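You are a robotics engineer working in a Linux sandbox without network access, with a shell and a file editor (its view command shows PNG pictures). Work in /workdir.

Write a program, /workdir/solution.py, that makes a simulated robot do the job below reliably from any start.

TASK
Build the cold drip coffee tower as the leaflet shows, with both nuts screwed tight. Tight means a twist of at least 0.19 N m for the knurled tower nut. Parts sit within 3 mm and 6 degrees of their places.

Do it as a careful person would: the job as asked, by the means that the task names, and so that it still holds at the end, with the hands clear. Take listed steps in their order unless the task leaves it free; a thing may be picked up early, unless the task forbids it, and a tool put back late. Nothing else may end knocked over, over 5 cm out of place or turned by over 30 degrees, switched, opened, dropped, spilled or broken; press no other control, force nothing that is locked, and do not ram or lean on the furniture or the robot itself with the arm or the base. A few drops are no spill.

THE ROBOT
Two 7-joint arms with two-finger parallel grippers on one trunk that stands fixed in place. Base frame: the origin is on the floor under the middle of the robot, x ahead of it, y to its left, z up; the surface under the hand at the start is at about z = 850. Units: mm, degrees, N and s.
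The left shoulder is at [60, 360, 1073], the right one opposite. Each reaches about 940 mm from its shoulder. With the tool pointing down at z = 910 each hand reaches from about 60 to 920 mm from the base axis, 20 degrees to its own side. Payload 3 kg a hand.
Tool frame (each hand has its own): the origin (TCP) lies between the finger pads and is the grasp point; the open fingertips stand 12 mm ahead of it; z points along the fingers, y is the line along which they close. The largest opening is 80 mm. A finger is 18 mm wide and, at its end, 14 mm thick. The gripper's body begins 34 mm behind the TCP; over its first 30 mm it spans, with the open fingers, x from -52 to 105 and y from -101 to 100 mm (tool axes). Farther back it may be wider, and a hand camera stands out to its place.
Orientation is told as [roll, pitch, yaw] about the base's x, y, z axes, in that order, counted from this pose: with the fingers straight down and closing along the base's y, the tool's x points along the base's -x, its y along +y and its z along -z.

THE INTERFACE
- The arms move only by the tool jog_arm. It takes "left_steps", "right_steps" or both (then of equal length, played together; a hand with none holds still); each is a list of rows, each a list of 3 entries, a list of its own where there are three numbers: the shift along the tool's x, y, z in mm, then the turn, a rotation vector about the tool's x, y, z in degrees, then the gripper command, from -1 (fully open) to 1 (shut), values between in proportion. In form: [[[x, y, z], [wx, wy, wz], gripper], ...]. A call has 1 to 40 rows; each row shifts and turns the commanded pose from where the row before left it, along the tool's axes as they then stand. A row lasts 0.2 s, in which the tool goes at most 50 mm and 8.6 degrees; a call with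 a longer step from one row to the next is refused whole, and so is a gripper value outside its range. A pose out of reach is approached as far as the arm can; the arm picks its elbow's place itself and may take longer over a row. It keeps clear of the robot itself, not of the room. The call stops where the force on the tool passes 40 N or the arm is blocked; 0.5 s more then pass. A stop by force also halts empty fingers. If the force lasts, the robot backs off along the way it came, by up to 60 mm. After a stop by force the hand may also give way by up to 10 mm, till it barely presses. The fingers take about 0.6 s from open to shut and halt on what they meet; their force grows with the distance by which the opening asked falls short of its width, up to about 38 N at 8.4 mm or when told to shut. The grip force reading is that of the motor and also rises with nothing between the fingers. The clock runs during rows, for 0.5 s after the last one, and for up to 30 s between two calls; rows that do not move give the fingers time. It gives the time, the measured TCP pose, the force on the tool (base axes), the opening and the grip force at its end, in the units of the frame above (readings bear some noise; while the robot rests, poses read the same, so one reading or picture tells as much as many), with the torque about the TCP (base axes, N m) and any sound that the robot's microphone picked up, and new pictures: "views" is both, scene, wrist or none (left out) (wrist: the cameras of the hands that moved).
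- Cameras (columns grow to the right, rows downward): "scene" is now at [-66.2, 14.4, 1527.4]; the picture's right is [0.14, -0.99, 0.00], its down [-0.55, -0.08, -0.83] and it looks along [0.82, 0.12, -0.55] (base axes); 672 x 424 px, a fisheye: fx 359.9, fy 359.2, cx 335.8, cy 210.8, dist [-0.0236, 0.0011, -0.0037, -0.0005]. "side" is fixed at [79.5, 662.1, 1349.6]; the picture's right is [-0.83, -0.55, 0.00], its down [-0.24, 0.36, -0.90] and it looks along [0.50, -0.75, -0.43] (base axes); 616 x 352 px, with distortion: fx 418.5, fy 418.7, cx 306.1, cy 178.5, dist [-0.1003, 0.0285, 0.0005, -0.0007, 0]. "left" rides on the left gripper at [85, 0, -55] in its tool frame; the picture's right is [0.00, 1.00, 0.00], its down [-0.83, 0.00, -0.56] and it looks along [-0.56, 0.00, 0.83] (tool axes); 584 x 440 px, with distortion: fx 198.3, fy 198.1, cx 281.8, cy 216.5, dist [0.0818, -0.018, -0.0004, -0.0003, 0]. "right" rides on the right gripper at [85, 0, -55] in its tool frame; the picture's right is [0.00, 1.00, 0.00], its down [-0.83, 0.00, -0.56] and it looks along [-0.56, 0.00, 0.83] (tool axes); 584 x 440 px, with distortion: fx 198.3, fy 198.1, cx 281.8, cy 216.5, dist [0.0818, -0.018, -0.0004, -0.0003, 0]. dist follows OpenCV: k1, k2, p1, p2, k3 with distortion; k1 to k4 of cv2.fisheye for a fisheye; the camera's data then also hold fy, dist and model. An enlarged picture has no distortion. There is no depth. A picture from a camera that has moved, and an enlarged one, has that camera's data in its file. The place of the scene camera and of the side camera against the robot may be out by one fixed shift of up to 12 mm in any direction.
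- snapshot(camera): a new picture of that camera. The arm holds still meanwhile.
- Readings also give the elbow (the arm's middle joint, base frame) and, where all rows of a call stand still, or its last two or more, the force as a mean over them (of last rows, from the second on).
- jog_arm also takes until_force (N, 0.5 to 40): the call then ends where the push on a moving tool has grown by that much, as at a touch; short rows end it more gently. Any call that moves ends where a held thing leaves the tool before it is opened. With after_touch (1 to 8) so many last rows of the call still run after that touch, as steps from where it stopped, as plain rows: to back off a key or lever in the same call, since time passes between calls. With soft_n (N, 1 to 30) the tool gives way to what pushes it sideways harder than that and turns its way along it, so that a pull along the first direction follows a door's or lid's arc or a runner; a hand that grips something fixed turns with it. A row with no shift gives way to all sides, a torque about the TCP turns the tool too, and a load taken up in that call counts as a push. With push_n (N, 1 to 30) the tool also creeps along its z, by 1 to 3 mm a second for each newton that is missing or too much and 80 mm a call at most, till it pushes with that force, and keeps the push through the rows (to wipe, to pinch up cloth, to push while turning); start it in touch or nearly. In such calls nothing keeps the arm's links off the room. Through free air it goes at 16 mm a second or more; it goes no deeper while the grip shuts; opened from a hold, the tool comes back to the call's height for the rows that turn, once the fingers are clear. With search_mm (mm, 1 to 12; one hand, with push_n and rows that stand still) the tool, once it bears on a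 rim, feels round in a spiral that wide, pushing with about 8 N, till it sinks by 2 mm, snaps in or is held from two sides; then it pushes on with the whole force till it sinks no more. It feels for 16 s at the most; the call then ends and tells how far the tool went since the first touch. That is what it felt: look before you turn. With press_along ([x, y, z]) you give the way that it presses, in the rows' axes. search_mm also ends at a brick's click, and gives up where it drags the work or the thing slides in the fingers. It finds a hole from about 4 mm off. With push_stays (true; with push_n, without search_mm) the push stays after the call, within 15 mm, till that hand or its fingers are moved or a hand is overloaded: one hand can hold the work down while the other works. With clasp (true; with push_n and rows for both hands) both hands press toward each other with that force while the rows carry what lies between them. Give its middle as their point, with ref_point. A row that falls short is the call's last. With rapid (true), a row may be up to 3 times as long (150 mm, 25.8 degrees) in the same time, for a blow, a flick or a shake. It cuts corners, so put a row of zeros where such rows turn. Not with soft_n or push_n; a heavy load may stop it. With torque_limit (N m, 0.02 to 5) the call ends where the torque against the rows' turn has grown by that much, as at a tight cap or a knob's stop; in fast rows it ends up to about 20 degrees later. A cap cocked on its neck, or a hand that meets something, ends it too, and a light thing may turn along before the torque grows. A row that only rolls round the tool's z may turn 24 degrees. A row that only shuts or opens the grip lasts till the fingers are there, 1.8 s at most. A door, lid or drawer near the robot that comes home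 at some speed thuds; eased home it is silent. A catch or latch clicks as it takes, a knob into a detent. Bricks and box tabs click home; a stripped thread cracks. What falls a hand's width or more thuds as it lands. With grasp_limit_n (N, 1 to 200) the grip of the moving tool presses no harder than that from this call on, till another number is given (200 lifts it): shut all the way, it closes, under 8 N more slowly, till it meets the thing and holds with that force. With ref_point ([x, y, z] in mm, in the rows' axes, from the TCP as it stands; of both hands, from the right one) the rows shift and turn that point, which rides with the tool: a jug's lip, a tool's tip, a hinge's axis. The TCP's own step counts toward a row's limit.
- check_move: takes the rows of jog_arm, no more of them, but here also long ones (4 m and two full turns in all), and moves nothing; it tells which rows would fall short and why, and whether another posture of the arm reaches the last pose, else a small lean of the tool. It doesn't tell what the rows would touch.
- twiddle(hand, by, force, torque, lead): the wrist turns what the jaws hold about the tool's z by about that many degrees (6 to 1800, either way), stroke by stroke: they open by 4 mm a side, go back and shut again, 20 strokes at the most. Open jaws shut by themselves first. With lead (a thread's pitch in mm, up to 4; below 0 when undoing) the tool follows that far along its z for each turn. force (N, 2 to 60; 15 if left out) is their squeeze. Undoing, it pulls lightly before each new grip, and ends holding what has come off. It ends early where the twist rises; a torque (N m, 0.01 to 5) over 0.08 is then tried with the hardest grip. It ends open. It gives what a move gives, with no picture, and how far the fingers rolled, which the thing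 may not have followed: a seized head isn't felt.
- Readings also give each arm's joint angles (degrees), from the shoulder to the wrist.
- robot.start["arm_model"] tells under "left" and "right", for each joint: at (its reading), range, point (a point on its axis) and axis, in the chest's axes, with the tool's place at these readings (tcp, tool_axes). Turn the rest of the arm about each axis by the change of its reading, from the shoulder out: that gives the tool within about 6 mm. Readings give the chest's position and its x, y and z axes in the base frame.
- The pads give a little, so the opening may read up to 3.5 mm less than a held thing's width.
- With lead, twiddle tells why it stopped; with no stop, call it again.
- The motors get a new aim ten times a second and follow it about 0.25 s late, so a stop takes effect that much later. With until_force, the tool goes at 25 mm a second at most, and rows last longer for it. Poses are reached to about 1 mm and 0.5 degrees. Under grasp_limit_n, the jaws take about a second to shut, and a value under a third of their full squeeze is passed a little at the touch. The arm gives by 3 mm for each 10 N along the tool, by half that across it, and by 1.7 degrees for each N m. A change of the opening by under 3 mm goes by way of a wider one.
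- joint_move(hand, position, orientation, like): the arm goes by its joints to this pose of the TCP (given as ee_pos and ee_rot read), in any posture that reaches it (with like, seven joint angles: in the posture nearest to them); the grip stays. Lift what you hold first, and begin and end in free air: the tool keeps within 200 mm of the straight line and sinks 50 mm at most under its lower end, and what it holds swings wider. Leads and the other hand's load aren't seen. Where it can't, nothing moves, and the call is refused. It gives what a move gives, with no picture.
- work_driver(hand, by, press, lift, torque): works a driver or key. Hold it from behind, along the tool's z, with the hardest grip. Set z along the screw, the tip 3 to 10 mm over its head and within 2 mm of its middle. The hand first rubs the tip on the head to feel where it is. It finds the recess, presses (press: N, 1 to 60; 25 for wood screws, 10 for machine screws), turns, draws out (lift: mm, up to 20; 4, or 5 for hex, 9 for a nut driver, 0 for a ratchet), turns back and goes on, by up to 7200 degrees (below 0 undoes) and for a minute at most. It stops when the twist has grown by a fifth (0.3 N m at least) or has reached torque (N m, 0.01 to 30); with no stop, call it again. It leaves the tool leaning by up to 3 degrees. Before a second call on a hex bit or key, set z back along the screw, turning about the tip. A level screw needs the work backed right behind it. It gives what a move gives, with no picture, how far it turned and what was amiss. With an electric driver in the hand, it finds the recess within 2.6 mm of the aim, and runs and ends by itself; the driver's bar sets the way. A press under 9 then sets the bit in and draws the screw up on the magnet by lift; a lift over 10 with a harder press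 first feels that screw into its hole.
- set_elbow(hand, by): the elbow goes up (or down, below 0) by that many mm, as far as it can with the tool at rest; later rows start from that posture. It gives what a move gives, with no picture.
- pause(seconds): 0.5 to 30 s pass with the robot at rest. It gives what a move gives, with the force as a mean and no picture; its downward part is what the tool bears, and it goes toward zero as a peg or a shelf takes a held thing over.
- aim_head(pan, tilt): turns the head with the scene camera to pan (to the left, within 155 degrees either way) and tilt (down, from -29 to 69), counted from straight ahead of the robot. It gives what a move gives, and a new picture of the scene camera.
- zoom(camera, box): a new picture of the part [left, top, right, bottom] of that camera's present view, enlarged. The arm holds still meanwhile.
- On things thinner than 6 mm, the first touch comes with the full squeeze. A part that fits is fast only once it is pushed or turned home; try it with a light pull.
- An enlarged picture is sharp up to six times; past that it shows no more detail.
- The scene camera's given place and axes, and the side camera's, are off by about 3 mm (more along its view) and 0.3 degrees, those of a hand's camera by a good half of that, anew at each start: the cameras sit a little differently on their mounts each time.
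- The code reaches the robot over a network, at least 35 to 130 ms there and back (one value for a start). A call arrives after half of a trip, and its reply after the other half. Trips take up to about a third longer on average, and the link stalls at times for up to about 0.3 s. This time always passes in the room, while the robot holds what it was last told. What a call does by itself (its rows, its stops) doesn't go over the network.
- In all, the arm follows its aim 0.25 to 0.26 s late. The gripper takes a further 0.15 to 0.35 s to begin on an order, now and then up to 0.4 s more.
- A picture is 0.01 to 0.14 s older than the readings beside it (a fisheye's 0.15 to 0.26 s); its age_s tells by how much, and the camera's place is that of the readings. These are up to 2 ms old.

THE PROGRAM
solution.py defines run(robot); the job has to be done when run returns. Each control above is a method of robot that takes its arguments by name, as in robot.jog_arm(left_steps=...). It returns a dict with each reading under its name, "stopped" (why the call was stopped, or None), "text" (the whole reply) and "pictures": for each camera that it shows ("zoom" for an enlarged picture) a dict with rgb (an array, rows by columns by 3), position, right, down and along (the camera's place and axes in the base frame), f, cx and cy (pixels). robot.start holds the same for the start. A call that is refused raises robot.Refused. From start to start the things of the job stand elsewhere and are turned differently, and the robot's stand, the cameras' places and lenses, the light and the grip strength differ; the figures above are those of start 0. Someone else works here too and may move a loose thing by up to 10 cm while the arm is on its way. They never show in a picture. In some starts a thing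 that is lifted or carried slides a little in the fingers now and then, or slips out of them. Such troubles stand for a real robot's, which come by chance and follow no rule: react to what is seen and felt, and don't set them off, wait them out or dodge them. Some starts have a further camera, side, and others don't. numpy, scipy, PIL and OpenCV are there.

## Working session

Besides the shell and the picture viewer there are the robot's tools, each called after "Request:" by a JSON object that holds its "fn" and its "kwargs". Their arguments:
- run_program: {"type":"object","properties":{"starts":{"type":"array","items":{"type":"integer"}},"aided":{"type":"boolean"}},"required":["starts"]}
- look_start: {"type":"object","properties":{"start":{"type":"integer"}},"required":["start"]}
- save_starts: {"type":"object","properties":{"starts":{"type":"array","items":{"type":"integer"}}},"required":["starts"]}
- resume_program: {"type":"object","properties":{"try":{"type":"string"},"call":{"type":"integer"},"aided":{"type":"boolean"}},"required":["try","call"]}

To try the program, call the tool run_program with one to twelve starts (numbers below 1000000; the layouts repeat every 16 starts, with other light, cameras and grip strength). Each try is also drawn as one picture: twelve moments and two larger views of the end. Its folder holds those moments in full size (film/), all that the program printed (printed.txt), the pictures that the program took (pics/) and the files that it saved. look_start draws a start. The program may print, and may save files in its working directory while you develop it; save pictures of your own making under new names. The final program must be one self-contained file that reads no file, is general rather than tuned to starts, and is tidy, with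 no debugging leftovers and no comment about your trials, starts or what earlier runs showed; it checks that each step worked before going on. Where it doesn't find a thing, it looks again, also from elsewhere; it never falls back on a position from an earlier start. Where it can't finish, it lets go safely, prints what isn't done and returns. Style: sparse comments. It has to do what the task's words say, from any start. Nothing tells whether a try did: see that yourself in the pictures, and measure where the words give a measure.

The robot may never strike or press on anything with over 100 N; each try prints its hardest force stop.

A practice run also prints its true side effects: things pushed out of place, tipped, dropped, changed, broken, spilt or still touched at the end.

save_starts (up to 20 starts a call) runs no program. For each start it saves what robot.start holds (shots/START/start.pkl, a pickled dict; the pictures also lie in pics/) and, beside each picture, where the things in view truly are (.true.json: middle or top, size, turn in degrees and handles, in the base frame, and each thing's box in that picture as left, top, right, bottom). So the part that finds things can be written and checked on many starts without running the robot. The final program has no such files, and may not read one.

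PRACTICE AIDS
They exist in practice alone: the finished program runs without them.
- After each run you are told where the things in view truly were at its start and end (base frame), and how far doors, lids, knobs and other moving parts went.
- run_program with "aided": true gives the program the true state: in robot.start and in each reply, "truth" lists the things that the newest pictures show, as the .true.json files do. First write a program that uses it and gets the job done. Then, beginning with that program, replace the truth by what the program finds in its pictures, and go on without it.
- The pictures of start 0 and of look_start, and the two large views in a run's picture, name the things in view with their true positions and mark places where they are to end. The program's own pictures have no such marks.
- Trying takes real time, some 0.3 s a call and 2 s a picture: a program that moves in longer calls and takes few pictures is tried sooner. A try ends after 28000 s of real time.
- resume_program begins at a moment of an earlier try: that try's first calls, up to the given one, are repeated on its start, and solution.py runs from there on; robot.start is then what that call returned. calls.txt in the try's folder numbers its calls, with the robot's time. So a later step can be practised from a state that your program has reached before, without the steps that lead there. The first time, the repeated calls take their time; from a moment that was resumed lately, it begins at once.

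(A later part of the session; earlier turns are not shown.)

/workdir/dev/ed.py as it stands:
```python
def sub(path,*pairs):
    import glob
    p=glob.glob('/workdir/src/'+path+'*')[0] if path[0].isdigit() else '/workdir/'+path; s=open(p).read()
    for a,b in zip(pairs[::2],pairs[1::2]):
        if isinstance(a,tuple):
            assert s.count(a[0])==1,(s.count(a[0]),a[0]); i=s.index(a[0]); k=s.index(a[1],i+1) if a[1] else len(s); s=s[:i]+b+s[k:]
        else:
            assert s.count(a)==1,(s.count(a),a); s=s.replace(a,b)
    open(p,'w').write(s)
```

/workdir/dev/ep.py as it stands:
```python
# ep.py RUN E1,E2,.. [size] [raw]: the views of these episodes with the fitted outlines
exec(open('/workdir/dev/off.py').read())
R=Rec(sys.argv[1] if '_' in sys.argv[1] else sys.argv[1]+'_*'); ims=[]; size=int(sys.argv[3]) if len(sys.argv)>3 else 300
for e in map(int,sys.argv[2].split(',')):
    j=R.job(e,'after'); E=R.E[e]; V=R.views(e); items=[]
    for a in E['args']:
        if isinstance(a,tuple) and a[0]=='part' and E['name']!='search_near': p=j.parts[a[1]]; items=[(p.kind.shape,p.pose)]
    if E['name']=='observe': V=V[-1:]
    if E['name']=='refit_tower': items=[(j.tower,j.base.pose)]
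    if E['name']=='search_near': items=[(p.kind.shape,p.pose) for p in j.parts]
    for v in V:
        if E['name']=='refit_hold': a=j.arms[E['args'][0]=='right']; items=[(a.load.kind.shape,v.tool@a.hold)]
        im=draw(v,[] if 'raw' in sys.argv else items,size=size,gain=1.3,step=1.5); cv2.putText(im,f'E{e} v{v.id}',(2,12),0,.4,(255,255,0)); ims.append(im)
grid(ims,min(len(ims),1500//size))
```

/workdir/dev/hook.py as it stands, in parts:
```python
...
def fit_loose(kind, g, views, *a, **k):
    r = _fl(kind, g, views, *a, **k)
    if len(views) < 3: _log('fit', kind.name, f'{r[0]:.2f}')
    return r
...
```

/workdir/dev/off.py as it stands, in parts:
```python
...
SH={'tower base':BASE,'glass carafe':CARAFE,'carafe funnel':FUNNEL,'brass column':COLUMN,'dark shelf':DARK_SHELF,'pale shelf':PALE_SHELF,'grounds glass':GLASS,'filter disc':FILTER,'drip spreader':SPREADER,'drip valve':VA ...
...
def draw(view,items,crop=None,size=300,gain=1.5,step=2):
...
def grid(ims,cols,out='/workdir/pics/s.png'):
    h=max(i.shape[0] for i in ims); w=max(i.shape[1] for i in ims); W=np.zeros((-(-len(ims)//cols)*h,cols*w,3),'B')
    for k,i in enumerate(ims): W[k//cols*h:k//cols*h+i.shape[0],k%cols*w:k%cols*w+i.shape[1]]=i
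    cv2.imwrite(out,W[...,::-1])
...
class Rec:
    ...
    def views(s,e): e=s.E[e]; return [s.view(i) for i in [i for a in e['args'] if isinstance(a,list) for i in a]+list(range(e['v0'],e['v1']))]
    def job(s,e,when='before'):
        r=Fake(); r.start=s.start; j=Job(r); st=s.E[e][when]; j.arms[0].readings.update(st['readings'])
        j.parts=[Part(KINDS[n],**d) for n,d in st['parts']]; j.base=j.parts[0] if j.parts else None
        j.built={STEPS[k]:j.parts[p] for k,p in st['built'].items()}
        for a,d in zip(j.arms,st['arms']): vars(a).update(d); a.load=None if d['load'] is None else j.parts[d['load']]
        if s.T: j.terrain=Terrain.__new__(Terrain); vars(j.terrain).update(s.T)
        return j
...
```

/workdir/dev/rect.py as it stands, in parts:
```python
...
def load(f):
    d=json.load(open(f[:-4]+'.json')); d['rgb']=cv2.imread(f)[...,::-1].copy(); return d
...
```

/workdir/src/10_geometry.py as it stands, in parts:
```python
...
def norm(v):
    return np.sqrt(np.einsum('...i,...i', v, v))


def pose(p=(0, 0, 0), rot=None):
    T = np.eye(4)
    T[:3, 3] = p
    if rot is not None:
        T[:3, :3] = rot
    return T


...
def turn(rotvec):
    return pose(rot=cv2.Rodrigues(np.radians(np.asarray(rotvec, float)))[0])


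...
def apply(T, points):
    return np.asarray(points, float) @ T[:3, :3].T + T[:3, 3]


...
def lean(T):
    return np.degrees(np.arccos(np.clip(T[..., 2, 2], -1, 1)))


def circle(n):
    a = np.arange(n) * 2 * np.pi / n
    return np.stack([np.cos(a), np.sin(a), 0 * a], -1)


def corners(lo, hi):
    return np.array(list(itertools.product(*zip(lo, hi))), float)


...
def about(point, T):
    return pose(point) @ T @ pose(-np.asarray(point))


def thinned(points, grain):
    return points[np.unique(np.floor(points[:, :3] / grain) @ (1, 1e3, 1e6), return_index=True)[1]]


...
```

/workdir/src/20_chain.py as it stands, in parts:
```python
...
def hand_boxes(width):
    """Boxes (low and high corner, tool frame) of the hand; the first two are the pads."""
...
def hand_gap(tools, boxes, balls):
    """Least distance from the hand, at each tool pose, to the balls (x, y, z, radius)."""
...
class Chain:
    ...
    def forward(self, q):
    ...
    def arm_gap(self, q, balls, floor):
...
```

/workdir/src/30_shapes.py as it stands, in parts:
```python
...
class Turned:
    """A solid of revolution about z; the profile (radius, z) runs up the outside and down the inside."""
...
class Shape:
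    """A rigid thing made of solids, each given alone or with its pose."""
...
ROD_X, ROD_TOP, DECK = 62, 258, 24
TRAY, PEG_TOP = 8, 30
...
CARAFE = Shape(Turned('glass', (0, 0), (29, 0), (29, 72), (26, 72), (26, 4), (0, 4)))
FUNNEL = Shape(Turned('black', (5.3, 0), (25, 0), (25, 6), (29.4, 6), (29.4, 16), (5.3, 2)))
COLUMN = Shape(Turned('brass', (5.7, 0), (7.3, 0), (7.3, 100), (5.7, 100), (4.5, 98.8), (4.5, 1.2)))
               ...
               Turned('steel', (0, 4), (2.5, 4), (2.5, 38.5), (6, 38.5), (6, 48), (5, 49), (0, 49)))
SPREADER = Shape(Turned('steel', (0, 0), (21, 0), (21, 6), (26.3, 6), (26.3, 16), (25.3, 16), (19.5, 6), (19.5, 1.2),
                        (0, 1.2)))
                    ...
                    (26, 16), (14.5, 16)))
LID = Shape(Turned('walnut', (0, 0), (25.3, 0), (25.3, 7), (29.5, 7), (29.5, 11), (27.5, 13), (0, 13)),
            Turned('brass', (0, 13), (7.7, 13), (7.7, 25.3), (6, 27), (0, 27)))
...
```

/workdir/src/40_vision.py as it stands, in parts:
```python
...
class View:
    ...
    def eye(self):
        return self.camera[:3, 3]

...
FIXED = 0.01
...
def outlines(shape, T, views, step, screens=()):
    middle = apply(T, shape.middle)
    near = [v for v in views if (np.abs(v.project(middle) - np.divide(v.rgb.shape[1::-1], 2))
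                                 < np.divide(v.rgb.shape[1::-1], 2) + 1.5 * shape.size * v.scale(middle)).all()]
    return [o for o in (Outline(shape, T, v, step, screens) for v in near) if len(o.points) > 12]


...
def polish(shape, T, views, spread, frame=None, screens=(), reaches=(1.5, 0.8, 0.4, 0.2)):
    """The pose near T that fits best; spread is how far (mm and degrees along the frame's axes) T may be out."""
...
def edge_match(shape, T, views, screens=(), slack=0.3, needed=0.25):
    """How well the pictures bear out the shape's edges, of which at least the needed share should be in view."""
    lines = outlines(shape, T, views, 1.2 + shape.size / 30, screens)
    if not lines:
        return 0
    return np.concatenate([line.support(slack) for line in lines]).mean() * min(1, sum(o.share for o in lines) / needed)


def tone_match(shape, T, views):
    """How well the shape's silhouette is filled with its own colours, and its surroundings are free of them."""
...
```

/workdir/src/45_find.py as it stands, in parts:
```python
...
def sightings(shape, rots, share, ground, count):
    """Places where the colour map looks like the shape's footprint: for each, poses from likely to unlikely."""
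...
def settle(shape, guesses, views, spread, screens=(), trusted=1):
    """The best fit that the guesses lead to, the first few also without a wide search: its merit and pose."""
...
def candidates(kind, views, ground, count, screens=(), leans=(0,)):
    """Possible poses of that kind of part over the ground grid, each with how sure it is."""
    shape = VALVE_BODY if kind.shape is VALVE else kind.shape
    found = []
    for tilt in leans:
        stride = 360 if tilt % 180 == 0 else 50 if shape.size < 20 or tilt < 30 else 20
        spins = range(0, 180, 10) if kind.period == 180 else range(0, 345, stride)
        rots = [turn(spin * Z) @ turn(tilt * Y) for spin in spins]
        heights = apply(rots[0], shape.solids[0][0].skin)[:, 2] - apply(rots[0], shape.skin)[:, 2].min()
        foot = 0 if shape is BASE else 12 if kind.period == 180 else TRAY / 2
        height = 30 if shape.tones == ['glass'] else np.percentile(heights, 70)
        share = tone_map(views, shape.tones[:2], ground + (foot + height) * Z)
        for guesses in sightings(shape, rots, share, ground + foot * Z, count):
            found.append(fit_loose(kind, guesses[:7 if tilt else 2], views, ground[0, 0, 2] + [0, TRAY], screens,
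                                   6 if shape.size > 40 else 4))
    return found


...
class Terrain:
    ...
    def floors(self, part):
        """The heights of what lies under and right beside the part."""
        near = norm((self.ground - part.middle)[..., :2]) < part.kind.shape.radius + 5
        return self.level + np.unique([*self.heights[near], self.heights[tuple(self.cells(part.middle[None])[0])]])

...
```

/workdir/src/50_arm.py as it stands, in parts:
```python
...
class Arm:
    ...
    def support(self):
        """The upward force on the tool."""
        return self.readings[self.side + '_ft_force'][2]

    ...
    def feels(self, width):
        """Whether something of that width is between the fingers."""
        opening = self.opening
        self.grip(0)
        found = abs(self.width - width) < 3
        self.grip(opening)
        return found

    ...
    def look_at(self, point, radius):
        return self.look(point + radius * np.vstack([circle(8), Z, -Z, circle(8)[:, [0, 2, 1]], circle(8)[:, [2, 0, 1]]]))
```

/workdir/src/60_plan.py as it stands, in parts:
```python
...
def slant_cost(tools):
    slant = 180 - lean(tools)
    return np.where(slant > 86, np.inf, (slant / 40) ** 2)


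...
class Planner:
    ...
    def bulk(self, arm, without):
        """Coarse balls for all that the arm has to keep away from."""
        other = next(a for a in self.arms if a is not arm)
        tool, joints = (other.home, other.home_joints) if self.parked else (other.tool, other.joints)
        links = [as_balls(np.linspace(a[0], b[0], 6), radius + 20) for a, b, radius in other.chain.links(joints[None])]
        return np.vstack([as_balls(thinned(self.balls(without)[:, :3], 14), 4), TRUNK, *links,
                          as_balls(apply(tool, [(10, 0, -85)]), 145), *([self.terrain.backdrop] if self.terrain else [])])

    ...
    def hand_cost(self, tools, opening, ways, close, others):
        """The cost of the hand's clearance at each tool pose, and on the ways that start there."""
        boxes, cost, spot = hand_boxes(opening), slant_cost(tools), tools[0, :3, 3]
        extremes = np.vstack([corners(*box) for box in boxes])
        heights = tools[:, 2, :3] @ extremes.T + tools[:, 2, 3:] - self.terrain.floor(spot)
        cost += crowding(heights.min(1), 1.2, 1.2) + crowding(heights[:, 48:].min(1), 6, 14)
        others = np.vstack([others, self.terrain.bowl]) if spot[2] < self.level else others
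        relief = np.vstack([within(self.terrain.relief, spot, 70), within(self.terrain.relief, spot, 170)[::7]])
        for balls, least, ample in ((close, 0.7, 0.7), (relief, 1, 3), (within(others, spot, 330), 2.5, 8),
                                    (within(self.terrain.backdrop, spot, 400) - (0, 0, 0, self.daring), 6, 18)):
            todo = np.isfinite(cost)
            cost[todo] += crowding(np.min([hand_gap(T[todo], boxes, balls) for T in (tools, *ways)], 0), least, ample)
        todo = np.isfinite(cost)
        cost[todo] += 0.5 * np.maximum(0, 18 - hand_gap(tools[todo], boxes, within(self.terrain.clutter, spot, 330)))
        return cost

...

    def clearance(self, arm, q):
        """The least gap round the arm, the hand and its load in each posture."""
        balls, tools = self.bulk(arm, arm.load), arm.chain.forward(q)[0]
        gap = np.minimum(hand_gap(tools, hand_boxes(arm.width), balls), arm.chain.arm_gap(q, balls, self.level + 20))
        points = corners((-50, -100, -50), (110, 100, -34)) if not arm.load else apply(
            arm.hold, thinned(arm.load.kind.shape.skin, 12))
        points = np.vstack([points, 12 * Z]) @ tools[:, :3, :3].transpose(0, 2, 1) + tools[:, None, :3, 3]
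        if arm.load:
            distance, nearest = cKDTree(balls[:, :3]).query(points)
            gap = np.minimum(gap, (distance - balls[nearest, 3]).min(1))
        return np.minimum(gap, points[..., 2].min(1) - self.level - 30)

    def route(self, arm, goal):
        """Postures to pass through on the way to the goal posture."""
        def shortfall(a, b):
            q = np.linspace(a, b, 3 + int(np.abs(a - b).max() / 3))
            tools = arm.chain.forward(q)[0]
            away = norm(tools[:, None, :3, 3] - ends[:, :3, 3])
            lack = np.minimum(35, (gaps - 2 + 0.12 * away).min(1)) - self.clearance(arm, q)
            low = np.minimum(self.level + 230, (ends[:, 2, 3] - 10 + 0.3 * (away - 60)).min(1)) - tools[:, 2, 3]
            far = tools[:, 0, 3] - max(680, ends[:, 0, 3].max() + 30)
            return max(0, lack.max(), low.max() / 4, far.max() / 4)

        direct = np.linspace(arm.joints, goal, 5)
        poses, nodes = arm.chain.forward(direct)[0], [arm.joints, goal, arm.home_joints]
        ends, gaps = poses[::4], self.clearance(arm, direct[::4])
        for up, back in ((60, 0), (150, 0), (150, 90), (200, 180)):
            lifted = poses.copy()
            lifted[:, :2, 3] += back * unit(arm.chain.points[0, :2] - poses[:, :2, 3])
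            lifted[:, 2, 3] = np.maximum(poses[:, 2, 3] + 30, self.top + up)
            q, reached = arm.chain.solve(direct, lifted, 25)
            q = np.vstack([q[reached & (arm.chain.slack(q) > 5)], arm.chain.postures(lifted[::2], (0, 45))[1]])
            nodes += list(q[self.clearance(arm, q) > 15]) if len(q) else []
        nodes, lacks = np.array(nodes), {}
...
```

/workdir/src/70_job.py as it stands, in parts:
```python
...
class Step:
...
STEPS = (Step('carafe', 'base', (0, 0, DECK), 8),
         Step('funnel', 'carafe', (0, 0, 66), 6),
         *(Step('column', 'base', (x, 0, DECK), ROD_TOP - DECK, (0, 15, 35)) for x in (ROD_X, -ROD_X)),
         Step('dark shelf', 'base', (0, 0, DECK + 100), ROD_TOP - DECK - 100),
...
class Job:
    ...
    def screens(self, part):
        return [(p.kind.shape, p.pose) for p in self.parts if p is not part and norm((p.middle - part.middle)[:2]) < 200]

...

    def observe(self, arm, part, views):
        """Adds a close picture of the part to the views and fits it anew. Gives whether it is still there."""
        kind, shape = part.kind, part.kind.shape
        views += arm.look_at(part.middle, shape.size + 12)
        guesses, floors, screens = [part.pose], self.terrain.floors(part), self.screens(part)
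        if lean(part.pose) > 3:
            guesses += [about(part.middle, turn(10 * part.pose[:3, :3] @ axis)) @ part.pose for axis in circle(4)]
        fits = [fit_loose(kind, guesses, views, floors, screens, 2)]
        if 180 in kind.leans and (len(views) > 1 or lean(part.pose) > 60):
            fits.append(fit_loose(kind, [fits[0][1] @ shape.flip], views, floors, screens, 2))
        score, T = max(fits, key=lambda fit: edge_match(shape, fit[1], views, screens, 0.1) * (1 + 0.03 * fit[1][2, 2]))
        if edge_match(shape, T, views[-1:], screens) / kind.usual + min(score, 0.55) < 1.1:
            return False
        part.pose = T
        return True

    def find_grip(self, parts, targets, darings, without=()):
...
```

```bash
cd /workdir; cat dev/flip.py; python3 - <<'E'
exec(open('/workdir/dev/off.py').read())
R=Rec('029_start5')
print([i for i,e in enumerate(R.E) if e['name']=='observe' and i<75])
E
W=200 dev/lg 029_start5 | sed -n 1,18p; python3 dev/ep.py 029_start5 33,38,43,44,49 300 raw
```

```text
exec(open('/workdir/dev/off.py').read())
cv2.setNumThreads(1)
def flipped(shape,T):
    z=shape.skin[norm(shape.skin[:,:2])>shape.radius-1,2]
    return T@about((z.min()+z.max())/2*Z,turn(180*X))
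def step_at(T,v):
    # greenness step across the mouth's arcs that lie within the silhouette
    g=cv2.GaussianBlur(hues(v.rgb),(0,0),1.5); o=[]
    e=apply(inv(T),v.eye); c=circle(48); facing=(c@unit(e*(1,1,0)))*np.sign(e[2]-72); c=c[facing>0.5]
    a,b=(apply(T,r*c+72*Z) for r in (21,34)); ok=v.sees(a)&v.sees(b)
    if ok.sum()<4: return np.zeros(3)
    return np.median(sample(g,v.project(b))[ok]-sample(g,v.project(a))[ok],0)
for run in sorted(glob.glob('/workdir/runs/02[78]_*')):
    R=Rec(run.split('/')[-1])
    for e,E in enumerate(R.E):
        if E['name']=='observe' and E['args'][1][2] in sys.argv[1].split(',') and E['args'][2]:
            j=R.job(e,'after'); p=j.parts[E['args'][1][1]]; V=R.views(e); sh=p.kind.shape; sc=j.screens(p); o=[]
            for T in (p.pose,flipped(sh,p.pose)):
                s,T=settle(sh,[T],V,(2,2,2,3,3,FIXED),sc); o.append(f"{s/p.kind.usual:.2f} e{edge_match(sh,T,V,sc,0.1):.3f} "+(' '.join(f'{step_at(T,v)[2]:.3f}' for v in V) if sh is CARAFE else ''))
            print(run[-8:],e,p.kind.name,round(lean(p.pose)),*o,sep=' | ')
[9, 10, 23, 24, 32, 37, 42, 43, 48, 53, 54, 59, 64, 65]
 73 65.2 > fit_in E6 ('step' 0 'carafe')
 73 65.2 < choose_grip right part [705. -363.4 849.8] lean 0.0 yaw 0.0 grasp [0. 0. 64.] lean 180.0 yaw -165.0 tool [705. -363.4 913.8] lean 180.0 yaw -165.0 q [-0. 21. -0. 102. -0. 57. -15.]
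 77 97.5 < observe True d[0.33 0.72 0.56] r[0.09 -0.13 0.] [705.3 -362.7 850.3] lean 0.2 yaw 0.0 TE [-0.2 -0.3 -0.3] tilt 0 yaw 102.0
 79 100.6 < observe True d[-0.04 -0.13 0.28] r[-0. -0.07 -0.] [705.3 -362.8 850.6] lean 0.2 yaw 0.0 TE [-0.1 -0.2 -0.6] tilt 0 yaw 102.0
 85 110.6 < refit_hold d[-0.42 -0.16 -0.16] r[0.11 -0.53 0.] TE [0.4 -0. -0.5] tilt 0 yaw 148.0
 86 110.6 < refit_tower True d[-0.27 -0.1 0.11] r[0.01 0.03 0.02] [494.2 -106.4 849.8] lean 0.0 yaw -89.1
 91 122.0 < refit_hold d[-0.02 0.12 -0.11] r[-0.14 -0.08 -0.] TE [0.1 -0.3 -0.6] tilt 1 yaw 148.0
 91 122.0 < refit_tower True d[0.11 0.1 0.12] r[0.02 0.02 0.09] [494.3 -106.3 849.9] lean 0.0 yaw -89.0
 103 134.3 < refit_tower True d[0.04 0.02 0.17] r[0.04 0.02 -0.05] [494.3 -106.3 850.] lean 0.1 yaw -89.0
 103 134.3 < inspect True [0.2 0.3 24.5] lean 0.1 yaw 0.0 TE [-0.6 -0.4 -0.6] tilt 0 yaw 148.0
 103 134.3 > fit_in E20 ('step' 1 'funnel')
 103 134.3 < choose_grip right part [636. -61. 849.8] lean 0.0 yaw -0.1 grasp [1.1 -1.8 21.1] lean 135.0 yaw 120.0 tool [637.1 -62.8 871.] lean 135.0 yaw 119.9 q [4. 37. 9. 91. 39. 73. 54.]
 106 143.1 < observe True d[0.88 -0.42 0.55] r[0.07 -0.03 0.] [636.9 -61.4 850.4] lean 0.1 yaw -0.1 TE [0.1 0.4 -0.4] tilt 0 yaw 5.0
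 108 146.3 < observe True d[-0.07 0.06 0.14] r[-0.06 0.01 0.] [636.8 -61.3 850.5] lean 0.0 yaw -0.1 TE [0.2 0.3 -0.5] tilt 0 yaw 5.0
 112 155.1 REFUSED joint_move it found no way there; nothing moved
 116 160.0 ! fit_in Trouble('TEST DROP funnel 120')
 128 174.1 < refit_tower True d[-0.43 0.08 -0.17] r[-0.02 0.02 -0.] [493.9 -106.2 849.9] lean 0.1 yaw -89.0
 128 174.1 < inspect False [0.4 0.6 90.7] lean 0.0 yaw 0.0 TE [100.4 100.6 -84.6] tilt 169 yaw 22.0
```

View /workdir/pics/s.png

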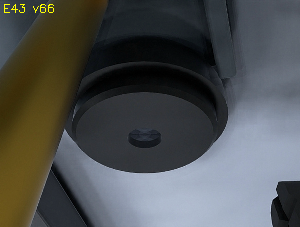

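```bash
cd /workdir; cat > dev/flip2.py <<'E'
exec(open('/workdir/dev/off.py').read())
def both(R,e):
    E=R.E[e]; j=R.job(e,'before'); part=j.parts[E['args'][1][1]]; V=R.views(e); kind=part.kind; sh=kind.shape; sc=j.screens(part); fl=j.terrain.floors(part)
    g=[part.pose]+([about(part.middle, turn(10 * part.pose[:3, :3] @ axis)) @ part.pose for axis in circle(4)] if lean(part.pose)>3 else [])
    a=fit_loose(kind,g,V,fl,sc,2); b=fit_loose(kind,[a[1]@sh.flip],V,fl,sc,2); o=[]; ims=[]
    tr=min((t for t in V[-1].truth or [] if SH.get(t['name']) is sh),key=lambda t:norm(np.array(t['centre'])-part.middle),default={'tilt':-1})
    for s,T in (a,b):
        L=outlines(sh,T,V,1.2+sh.size/30,sc); sup=np.concatenate([l.support(0.1) for l in L]) if L else np.zeros(1)
        o.append(f"lean {lean(T):3.0f} s{s:.2f} e{edge_match(sh,T,V,sc,0.1):.3f} n{len(sup)} ev{(sup-.15).sum():.0f} miss{np.abs(apply(T,sh.skin)[:,2].min()-fl).min():.1f}")
        ims.append(draw(V[-1],[(sh,T)],size=300,gain=2,step=1.5))
    print(R.d[-8:],e,kind.name,len(V),'true',tr['tilt'],*o,sep=' | '); return ims
if sys.argv[0].endswith('flip2.py'):
    R=Rec(sys.argv[1]); grid(sum((both(R,int(e)) for e in sys.argv[2].split(',')),[]),4)
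E
python3 dev/flip2.py 029_start5 23,24,32,37,42,43,48,64,65
```

```text
9_start5 | 23 | funnel | 1 | true | 0 | lean   0 s1.14 e0.622 n141 ev67 miss0.8 | lean 164 s0.77 e0.313 n183 ev30 miss0.9
9_start5 | 24 | funnel | 2 | true | 0 | lean   0 s1.09 e0.626 n254 ev121 miss0.9 | lean 175 s0.79 e0.461 n379 ev118 miss4.4
9_start5 | 32 | funnel | 1 | true | 169 | lean 168 s0.86 e0.163 n183 ev2 miss1.4 | lean  15 s0.86 e0.151 n113 ev0 miss0.3
9_start5 | 37 | funnel | 1 | true | 169 | lean   9 s0.73 e0.215 n117 ev8 miss3.1 | lean 169 s0.74 e0.367 n180 ev39 miss1.2
9_start5 | 42 | funnel | 1 | true | 169 | lean   9 s0.75 e0.328 n128 ev23 miss3.1 | lean 169 s0.73 e0.396 n208 ev51 miss1.2
9_start5 | 43 | funnel | 2 | true | 169 | lean  10 s0.60 e0.354 n265 ev54 miss4.9 | lean 169 s0.70 e0.435 n411 ev117 miss0.4
9_start5 | 48 | funnel | 1 | true | 169 | lean 169 s0.74 e0.502 n236 ev83 miss0.5 | lean  10 s0.77 e0.500 n153 ev54 miss5.0
9_start5 | 64 | funnel | 1 | true | 169 | lean  10 s0.79 e0.462 n136 ev42 miss4.3 | lean 169 s0.76 e0.489 n216 ev73 miss0.1
9_start5 | 65 | funnel | 2 | true | 169 | lean  10 s0.62 e0.374 n272 ev61 miss4.6 | lean 166 s0.66 e0.349 n415 ev83 miss0.6
```

View /workdir/pics/s.png

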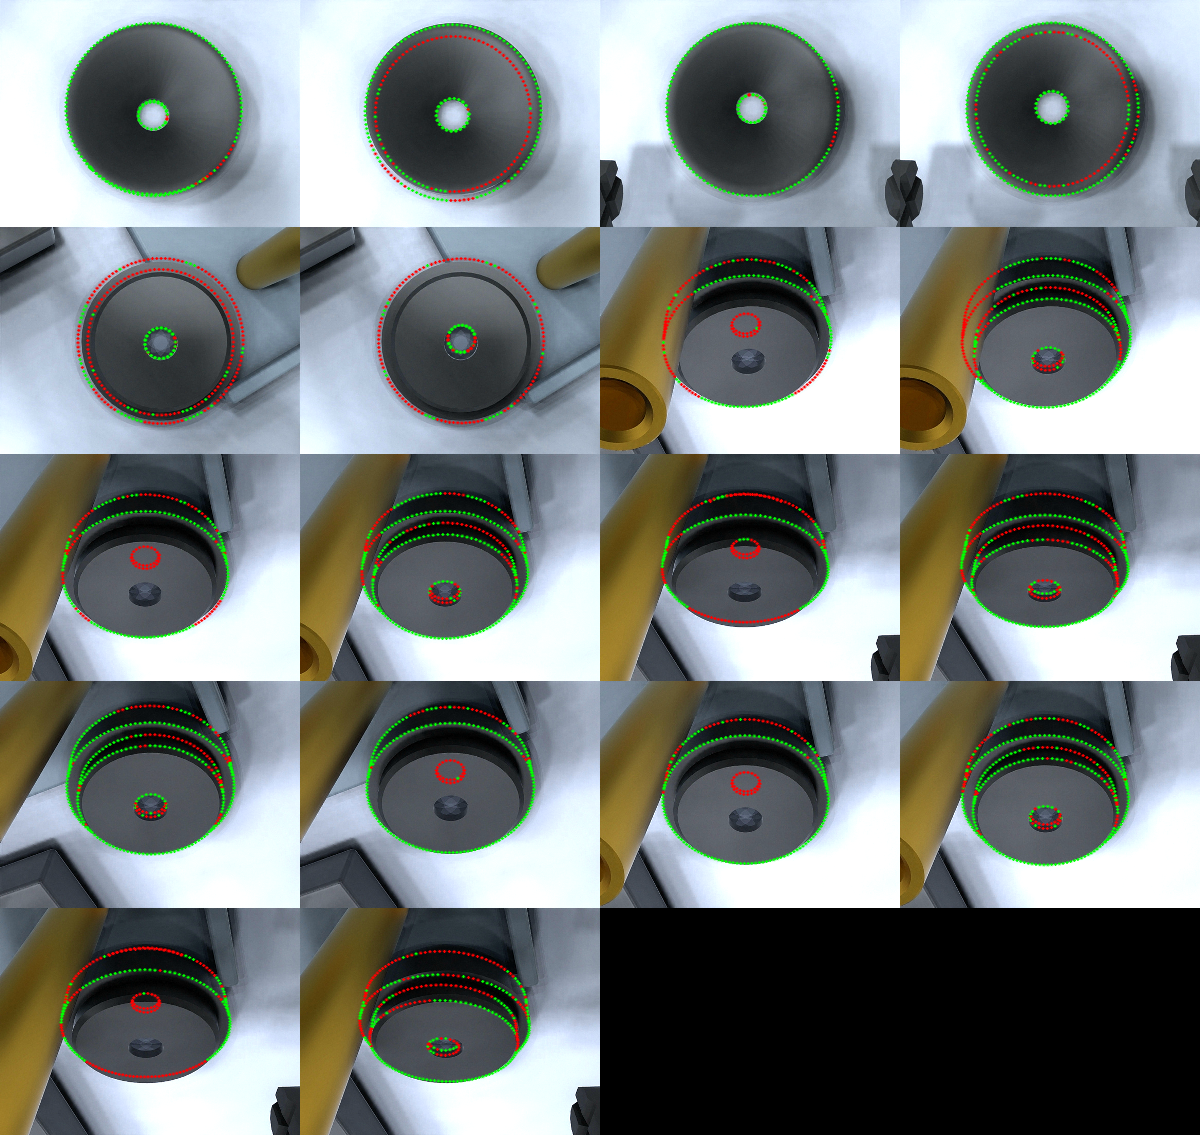

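```bash
cd /workdir; cat > /tmp/a.py <<'E'
exec(open('/workdir/dev/off.py').read())
R=Rec('029_start5'); V=[R.views(e)[-1] for e in (32,37,42,43,48,65)]
j=R.job(43,'after'); p=[p for p in j.parts if p.kind.name=='funnel'][0]; sc=j.screens(p); T=p.pose
def mk(x): return Shape(Turned('black',(x[0],x[6]),(x[1],x[6]),(x[2],x[3]),(x[4],x[3]),(29.4,16),(5.3,x[5])))
x=np.array([5.3,23.5,25,6,29.4,2,0.]); T=settle(mk(x),[T],V,(3,3,3,4,4,FIXED),sc)[1]
for it in range(3):
    for i in range(7):
        c=[x+d*np.eye(7)[i] for d in np.linspace(-1.5,1.5,7)/(1+it)]; s=[edge_match(mk(y),T,V,sc,0.1) for y in c]; x=c[np.argmax(s)]
    T=polish(mk(x),T,V,(2,2,2,3,3,FIXED),None,sc,(0.6,0.3,0.2)); print(x,max(s),T[:3,3],lean(T))
grid([draw(v,[(mk(x),T)],size=480,gain=2.2,step=1.5) for v in V[:4]]+[draw(v,[],size=480,gain=2.5) for v in (V[0],V[3])],3)
E
python3 /tmp/a.py
```

```text
[ 5.8 23.5 24.   7.  29.4  2.   0. ] 0.5050035 [595.28  -7.73 871.59] 168.71976428936196
[ 6.05 23.5  23.25  7.   29.4   2.25  0.  ] 0.51739395 [595.29  -7.73 871.6 ] 168.7122321093796
[ 5.88 23.5  22.92  7.17 29.4   2.42  0.  ] 0.5215505 [595.28  -7.74 871.66] 168.70241603633548
```

View /workdir/pics/s.png

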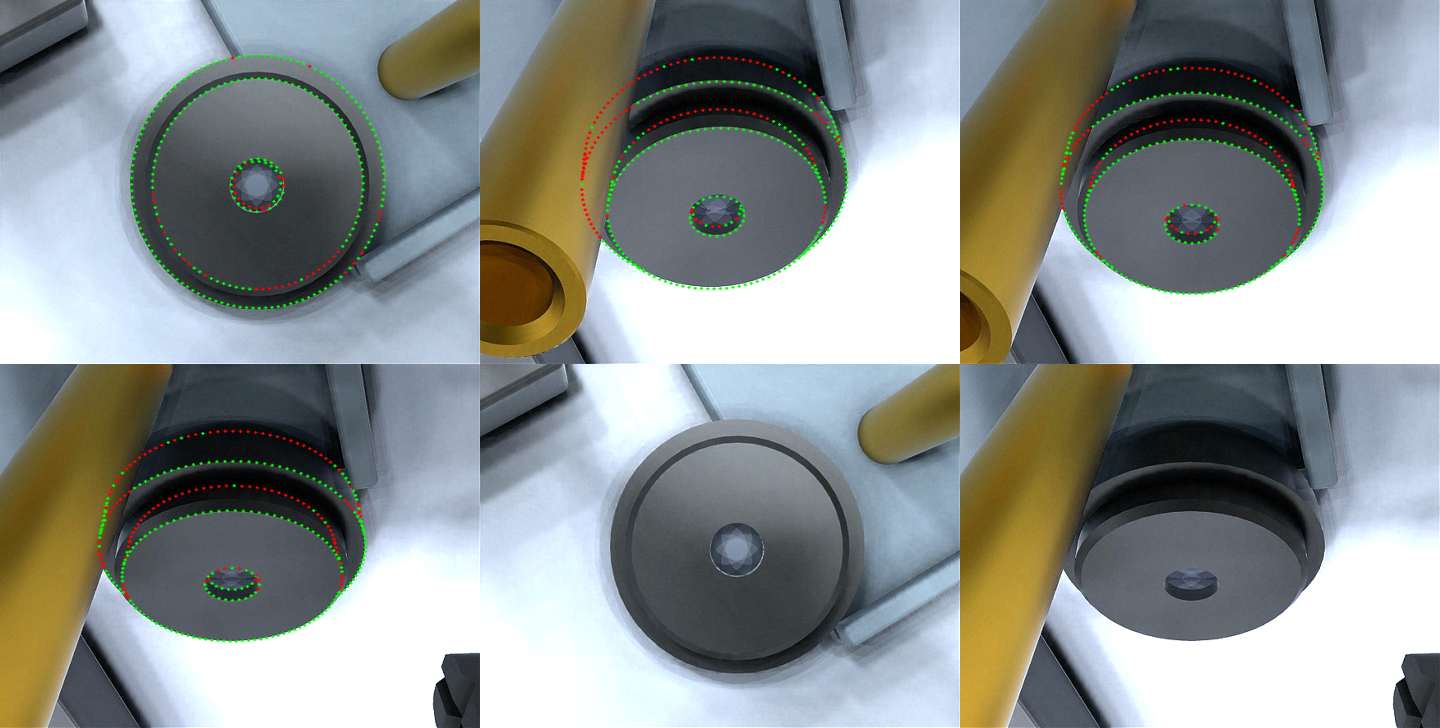

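```bash
cd /workdir; cat > /tmp/a.py <<'E'
exec(open('/workdir/dev/off.py').read())
ims=[]
for run in sorted(glob.glob('/workdir/runs/029_*')):
    R=Rec(run.split('/')[-1]); seen=set()
    for e,E in enumerate(R.E):
        if E['name']=='observe':
            j=R.job(e,'after'); p=j.parts[E['args'][1][1]]
            key=(p.kind.name,round(lean(p.pose)/30))
            if lean(p.pose)>60 and key not in seen:
                seen.add(key); print(run[-6:],e,p.kind.name,round(lean(p.pose)),E.get('result'))
                if p.kind.name not in('column','funnel'):
                    im=draw(R.views(e)[-1],[(p.kind.shape,p.pose)],size=300,gain=1.4,step=2); cv2.putText(im,f'{run[-1]} E{e}',(2,12),0,.4,(255,255,0)); ims.append(im)
grid(ims,5)
E
python3 /tmp/a.py
```

```text
start0 51 column 91 None
start1 93 grounds glass 90 None
start1 114 filter 108 None
start1 156 column 90 None
start4 142 column 92 None
start5 43 funnel 169 None
start5 132 column 90 None
start5 173 grounds glass 90 None
start6 141 spreader 180 None
start6 171 column 90 None
start6 249 nut 180 None
start6 288 valve 90 None
start8 19 carafe 78 None
```

View /workdir/pics/s.png

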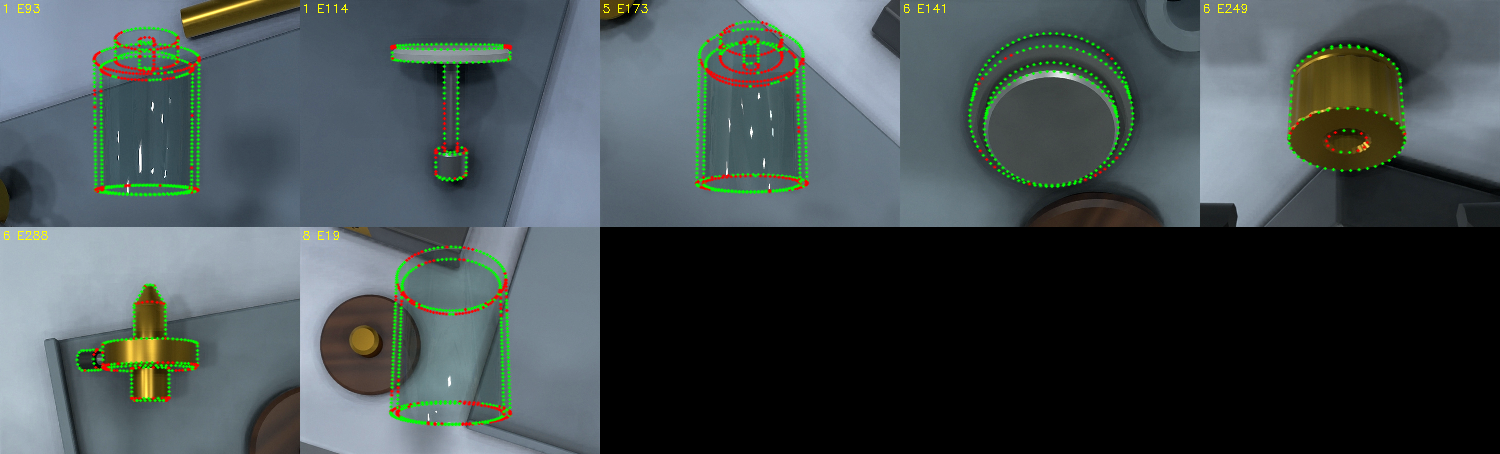

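```bash
cd /workdir; cp -r src keep/src_029; cat > /tmp/e.py <<'E'
exec(open('/workdir/dev/ed.py').read())
sub('30',"(5.3, 0), (25, 0), (25, 6), (29.4, 6), (29.4, 16), (5.3, 2)","(5.8, 0), (23.5, 0), (25.3, 2), (25.3, 7), (29.4, 7), (29.4, 16), (5.5, 2)",
 ("SPREADER = Shape(","NUT = "),"""SPREADER = Shape(Turned('steel', (0, 0), (19.5, 0), (21.2, 2), (21.2, 6), (26.3, 6), (26.3, 16), (25.3, 16), (19.5, 6),
                        (19.5, 1.2), (0, 1.2)))
""",
 "(0, 0), (25.3, 0), (25.3, 7), (29.5, 7)","(0, 0), (23.5, 0), (25.3, 2), (25.3, 7), (29.5, 7)")
sub('70',"(0, 0, 66), 6),\n         *(Step('column', 'base', (x, 0, DECK),","(0, 0, 65), 7),\n         *(Step('column', 'base', (x, 0, DECK),",
 ("    def observe(self","        if edge_match(shape, T, views[-1:]"),'''    def observe(self, arm, part, views):
        """Adds a close picture of the part to the views and fits it anew. Gives whether it is still there."""
        def odds(fit):
            off_floor = np.abs(apply(fit[1], shape.skin)[:, 2].min() - floors).min()
            return edge_match(shape, fit[1], views, screens, 0.1) * (1 + 0.03 * (fit[1][2, 2] - np.clip(off_floor, 1.5, 6)))

        kind, shape = part.kind, part.kind.shape
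        views += arm.look_at(part.middle, shape.size + 12)
        guesses, floors, screens = [part.pose], self.terrain.floors(part), self.screens(part)
        if lean(part.pose) > 3:
            guesses += [about(part.middle, turn(10 * part.pose[:3, :3] @ axis)) @ part.pose for axis in circle(4)]
        fits = [fit_loose(kind, guesses, views, floors, screens, 2)]
        if 180 in kind.leans and (lean(part.pose) > 60 or self.tried and len(views) > 1):
            fits.append(fit_loose(kind, [fits[0][1] @ shape.flip], views, floors, screens, 2))
        score, T = max(fits, key=odds)
''')
sub('45',("        for guesses in sightings(shape, rots, share, ground + foot * Z, count):","    return found"),
'''        seen = [poses[:7 if tilt else 2] for poses in sightings(shape, rots, share, ground + foot * Z, 8 * count)]
        further = sorted(seen[count:] if tilt in kind.leans else [],
                         key=lambda poses: -max(tone_match(shape, T, views) for T in poses[:4]))
        found += [fit_loose(kind, guesses, views, ground[0, 0, 2] + [0, TRAY], screens, 6 if shape.size > 40 else 4)
                  for guesses in seen[:count] + further[:count]]
''')
sub('60',"slant_cost(tools), tools[0, :3, 3]","slant_cost(tools), tools[:, :3, 3].mean(0)",
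 ("    def clearance(self","    def route("),'''    def gaps(self, arm, q):
        """For each posture, the gaps round the hand with its load, round the arm, and to the counter."""
        balls, tools = self.bulk(arm, arm.load), arm.chain.forward(q)[0]
        gap = hand_gap(tools, hand_boxes(arm.width), balls)
        points = corners((-50, -100, -50), (110, 100, -34)) if not arm.load else apply(
            arm.hold, thinned(arm.load.kind.shape.skin, 12))
        points = np.vstack([points, 12 * Z]) @ tools[:, :3, :3].transpose(0, 2, 1) + tools[:, None, :3, 3]
        if arm.load:
            distance, nearest = cKDTree(balls[:, :3]).query(points)
            gap = np.minimum(gap, (distance - balls[nearest, 3]).min(1))
        return np.column_stack([gap, arm.chain.arm_gap(q, balls, self.level + 20), points[..., 2].min(1) - self.level - 30])

    def clearance(self, arm, q):
        return self.gaps(arm, q).min(1)

''',
"""            lack = np.minimum(35, (gaps - 2 + 0.12 * away).min(1)) - self.clearance(arm, q)
""","""            wanted = np.minimum(35, (gaps - 2 + 0.12 * away[..., None]).min(1))
            lack = (wanted - self.gaps(arm, q)) * 35 / np.maximum(wanted, 15)
""","ends, gaps = poses[::4], self.clearance(arm, direct[::4])","ends, gaps = poses[::4], self.gaps(arm, direct[::4])")
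E
python3 /tmp/e.py; python3 dev/flip2.py 029_start5 23,24,32,37,42,43,48,64,65; python3 dev/flip2.py 029_start6 141,142
```

```text
9_start5 | 23 | funnel | 1 | true | 0 | lean   0 s1.21 e0.693 n136 ev74 miss0.8 | lean 179 s0.58 e0.335 n307 ev57 miss7.3
9_start5 | 24 | funnel | 2 | true | 0 | lean   0 s1.15 e0.688 n234 ev126 miss0.8 | lean 179 s0.60 e0.325 n556 ev97 miss8.1
9_start5 | 32 | funnel | 1 | true | 169 | lean 180 s0.76 e0.387 n300 ev71 miss1.5 | lean   0 s0.95 e0.572 n129 ev54 miss0.8
9_start5 | 37 | funnel | 1 | true | 169 | lean  10 s0.76 e0.269 n115 ev14 miss2.9 | lean 168 s0.83 e0.500 n239 ev84 miss2.0
9_start5 | 42 | funnel | 1 | true | 169 | lean  10 s0.76 e0.333 n128 ev23 miss2.9 | lean 168 s0.84 e0.496 n270 ev93 miss2.1
9_start5 | 43 | funnel | 2 | true | 169 | lean  10 s0.60 e0.360 n261 ev55 miss4.6 | lean 168 s0.78 e0.516 n521 ev191 miss0.5
9_start5 | 48 | funnel | 1 | true | 169 | lean 168 s0.82 e0.528 n300 ev113 miss0.6 | lean  10 s0.77 e0.404 n152 ev39 miss5.8
9_start5 | 64 | funnel | 1 | true | 169 | lean  10 s0.78 e0.465 n136 ev43 miss4.1 | lean 168 s0.85 e0.558 n281 ev115 miss1.0
9_start5 | 65 | funnel | 2 | true | 169 | lean   0 s0.56 e0.311 n246 ev40 miss0.3 | lean 176 s0.58 e0.346 n566 ev111 miss3.2
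9_start6 | 141 | spreader | 1 | true | 180 | lean 180 s0.62 e0.567 n271 ev113 miss1.2 | lean   0 s0.26 e0.222 n291 ev21 miss0.1
9_start6 | 142 | spreader | 2 | true | 180 | lean 180 s0.61 e0.500 n528 ev185 miss1.7 | lean   0 s0.25 e0.214 n580 ev37 miss0.2
```

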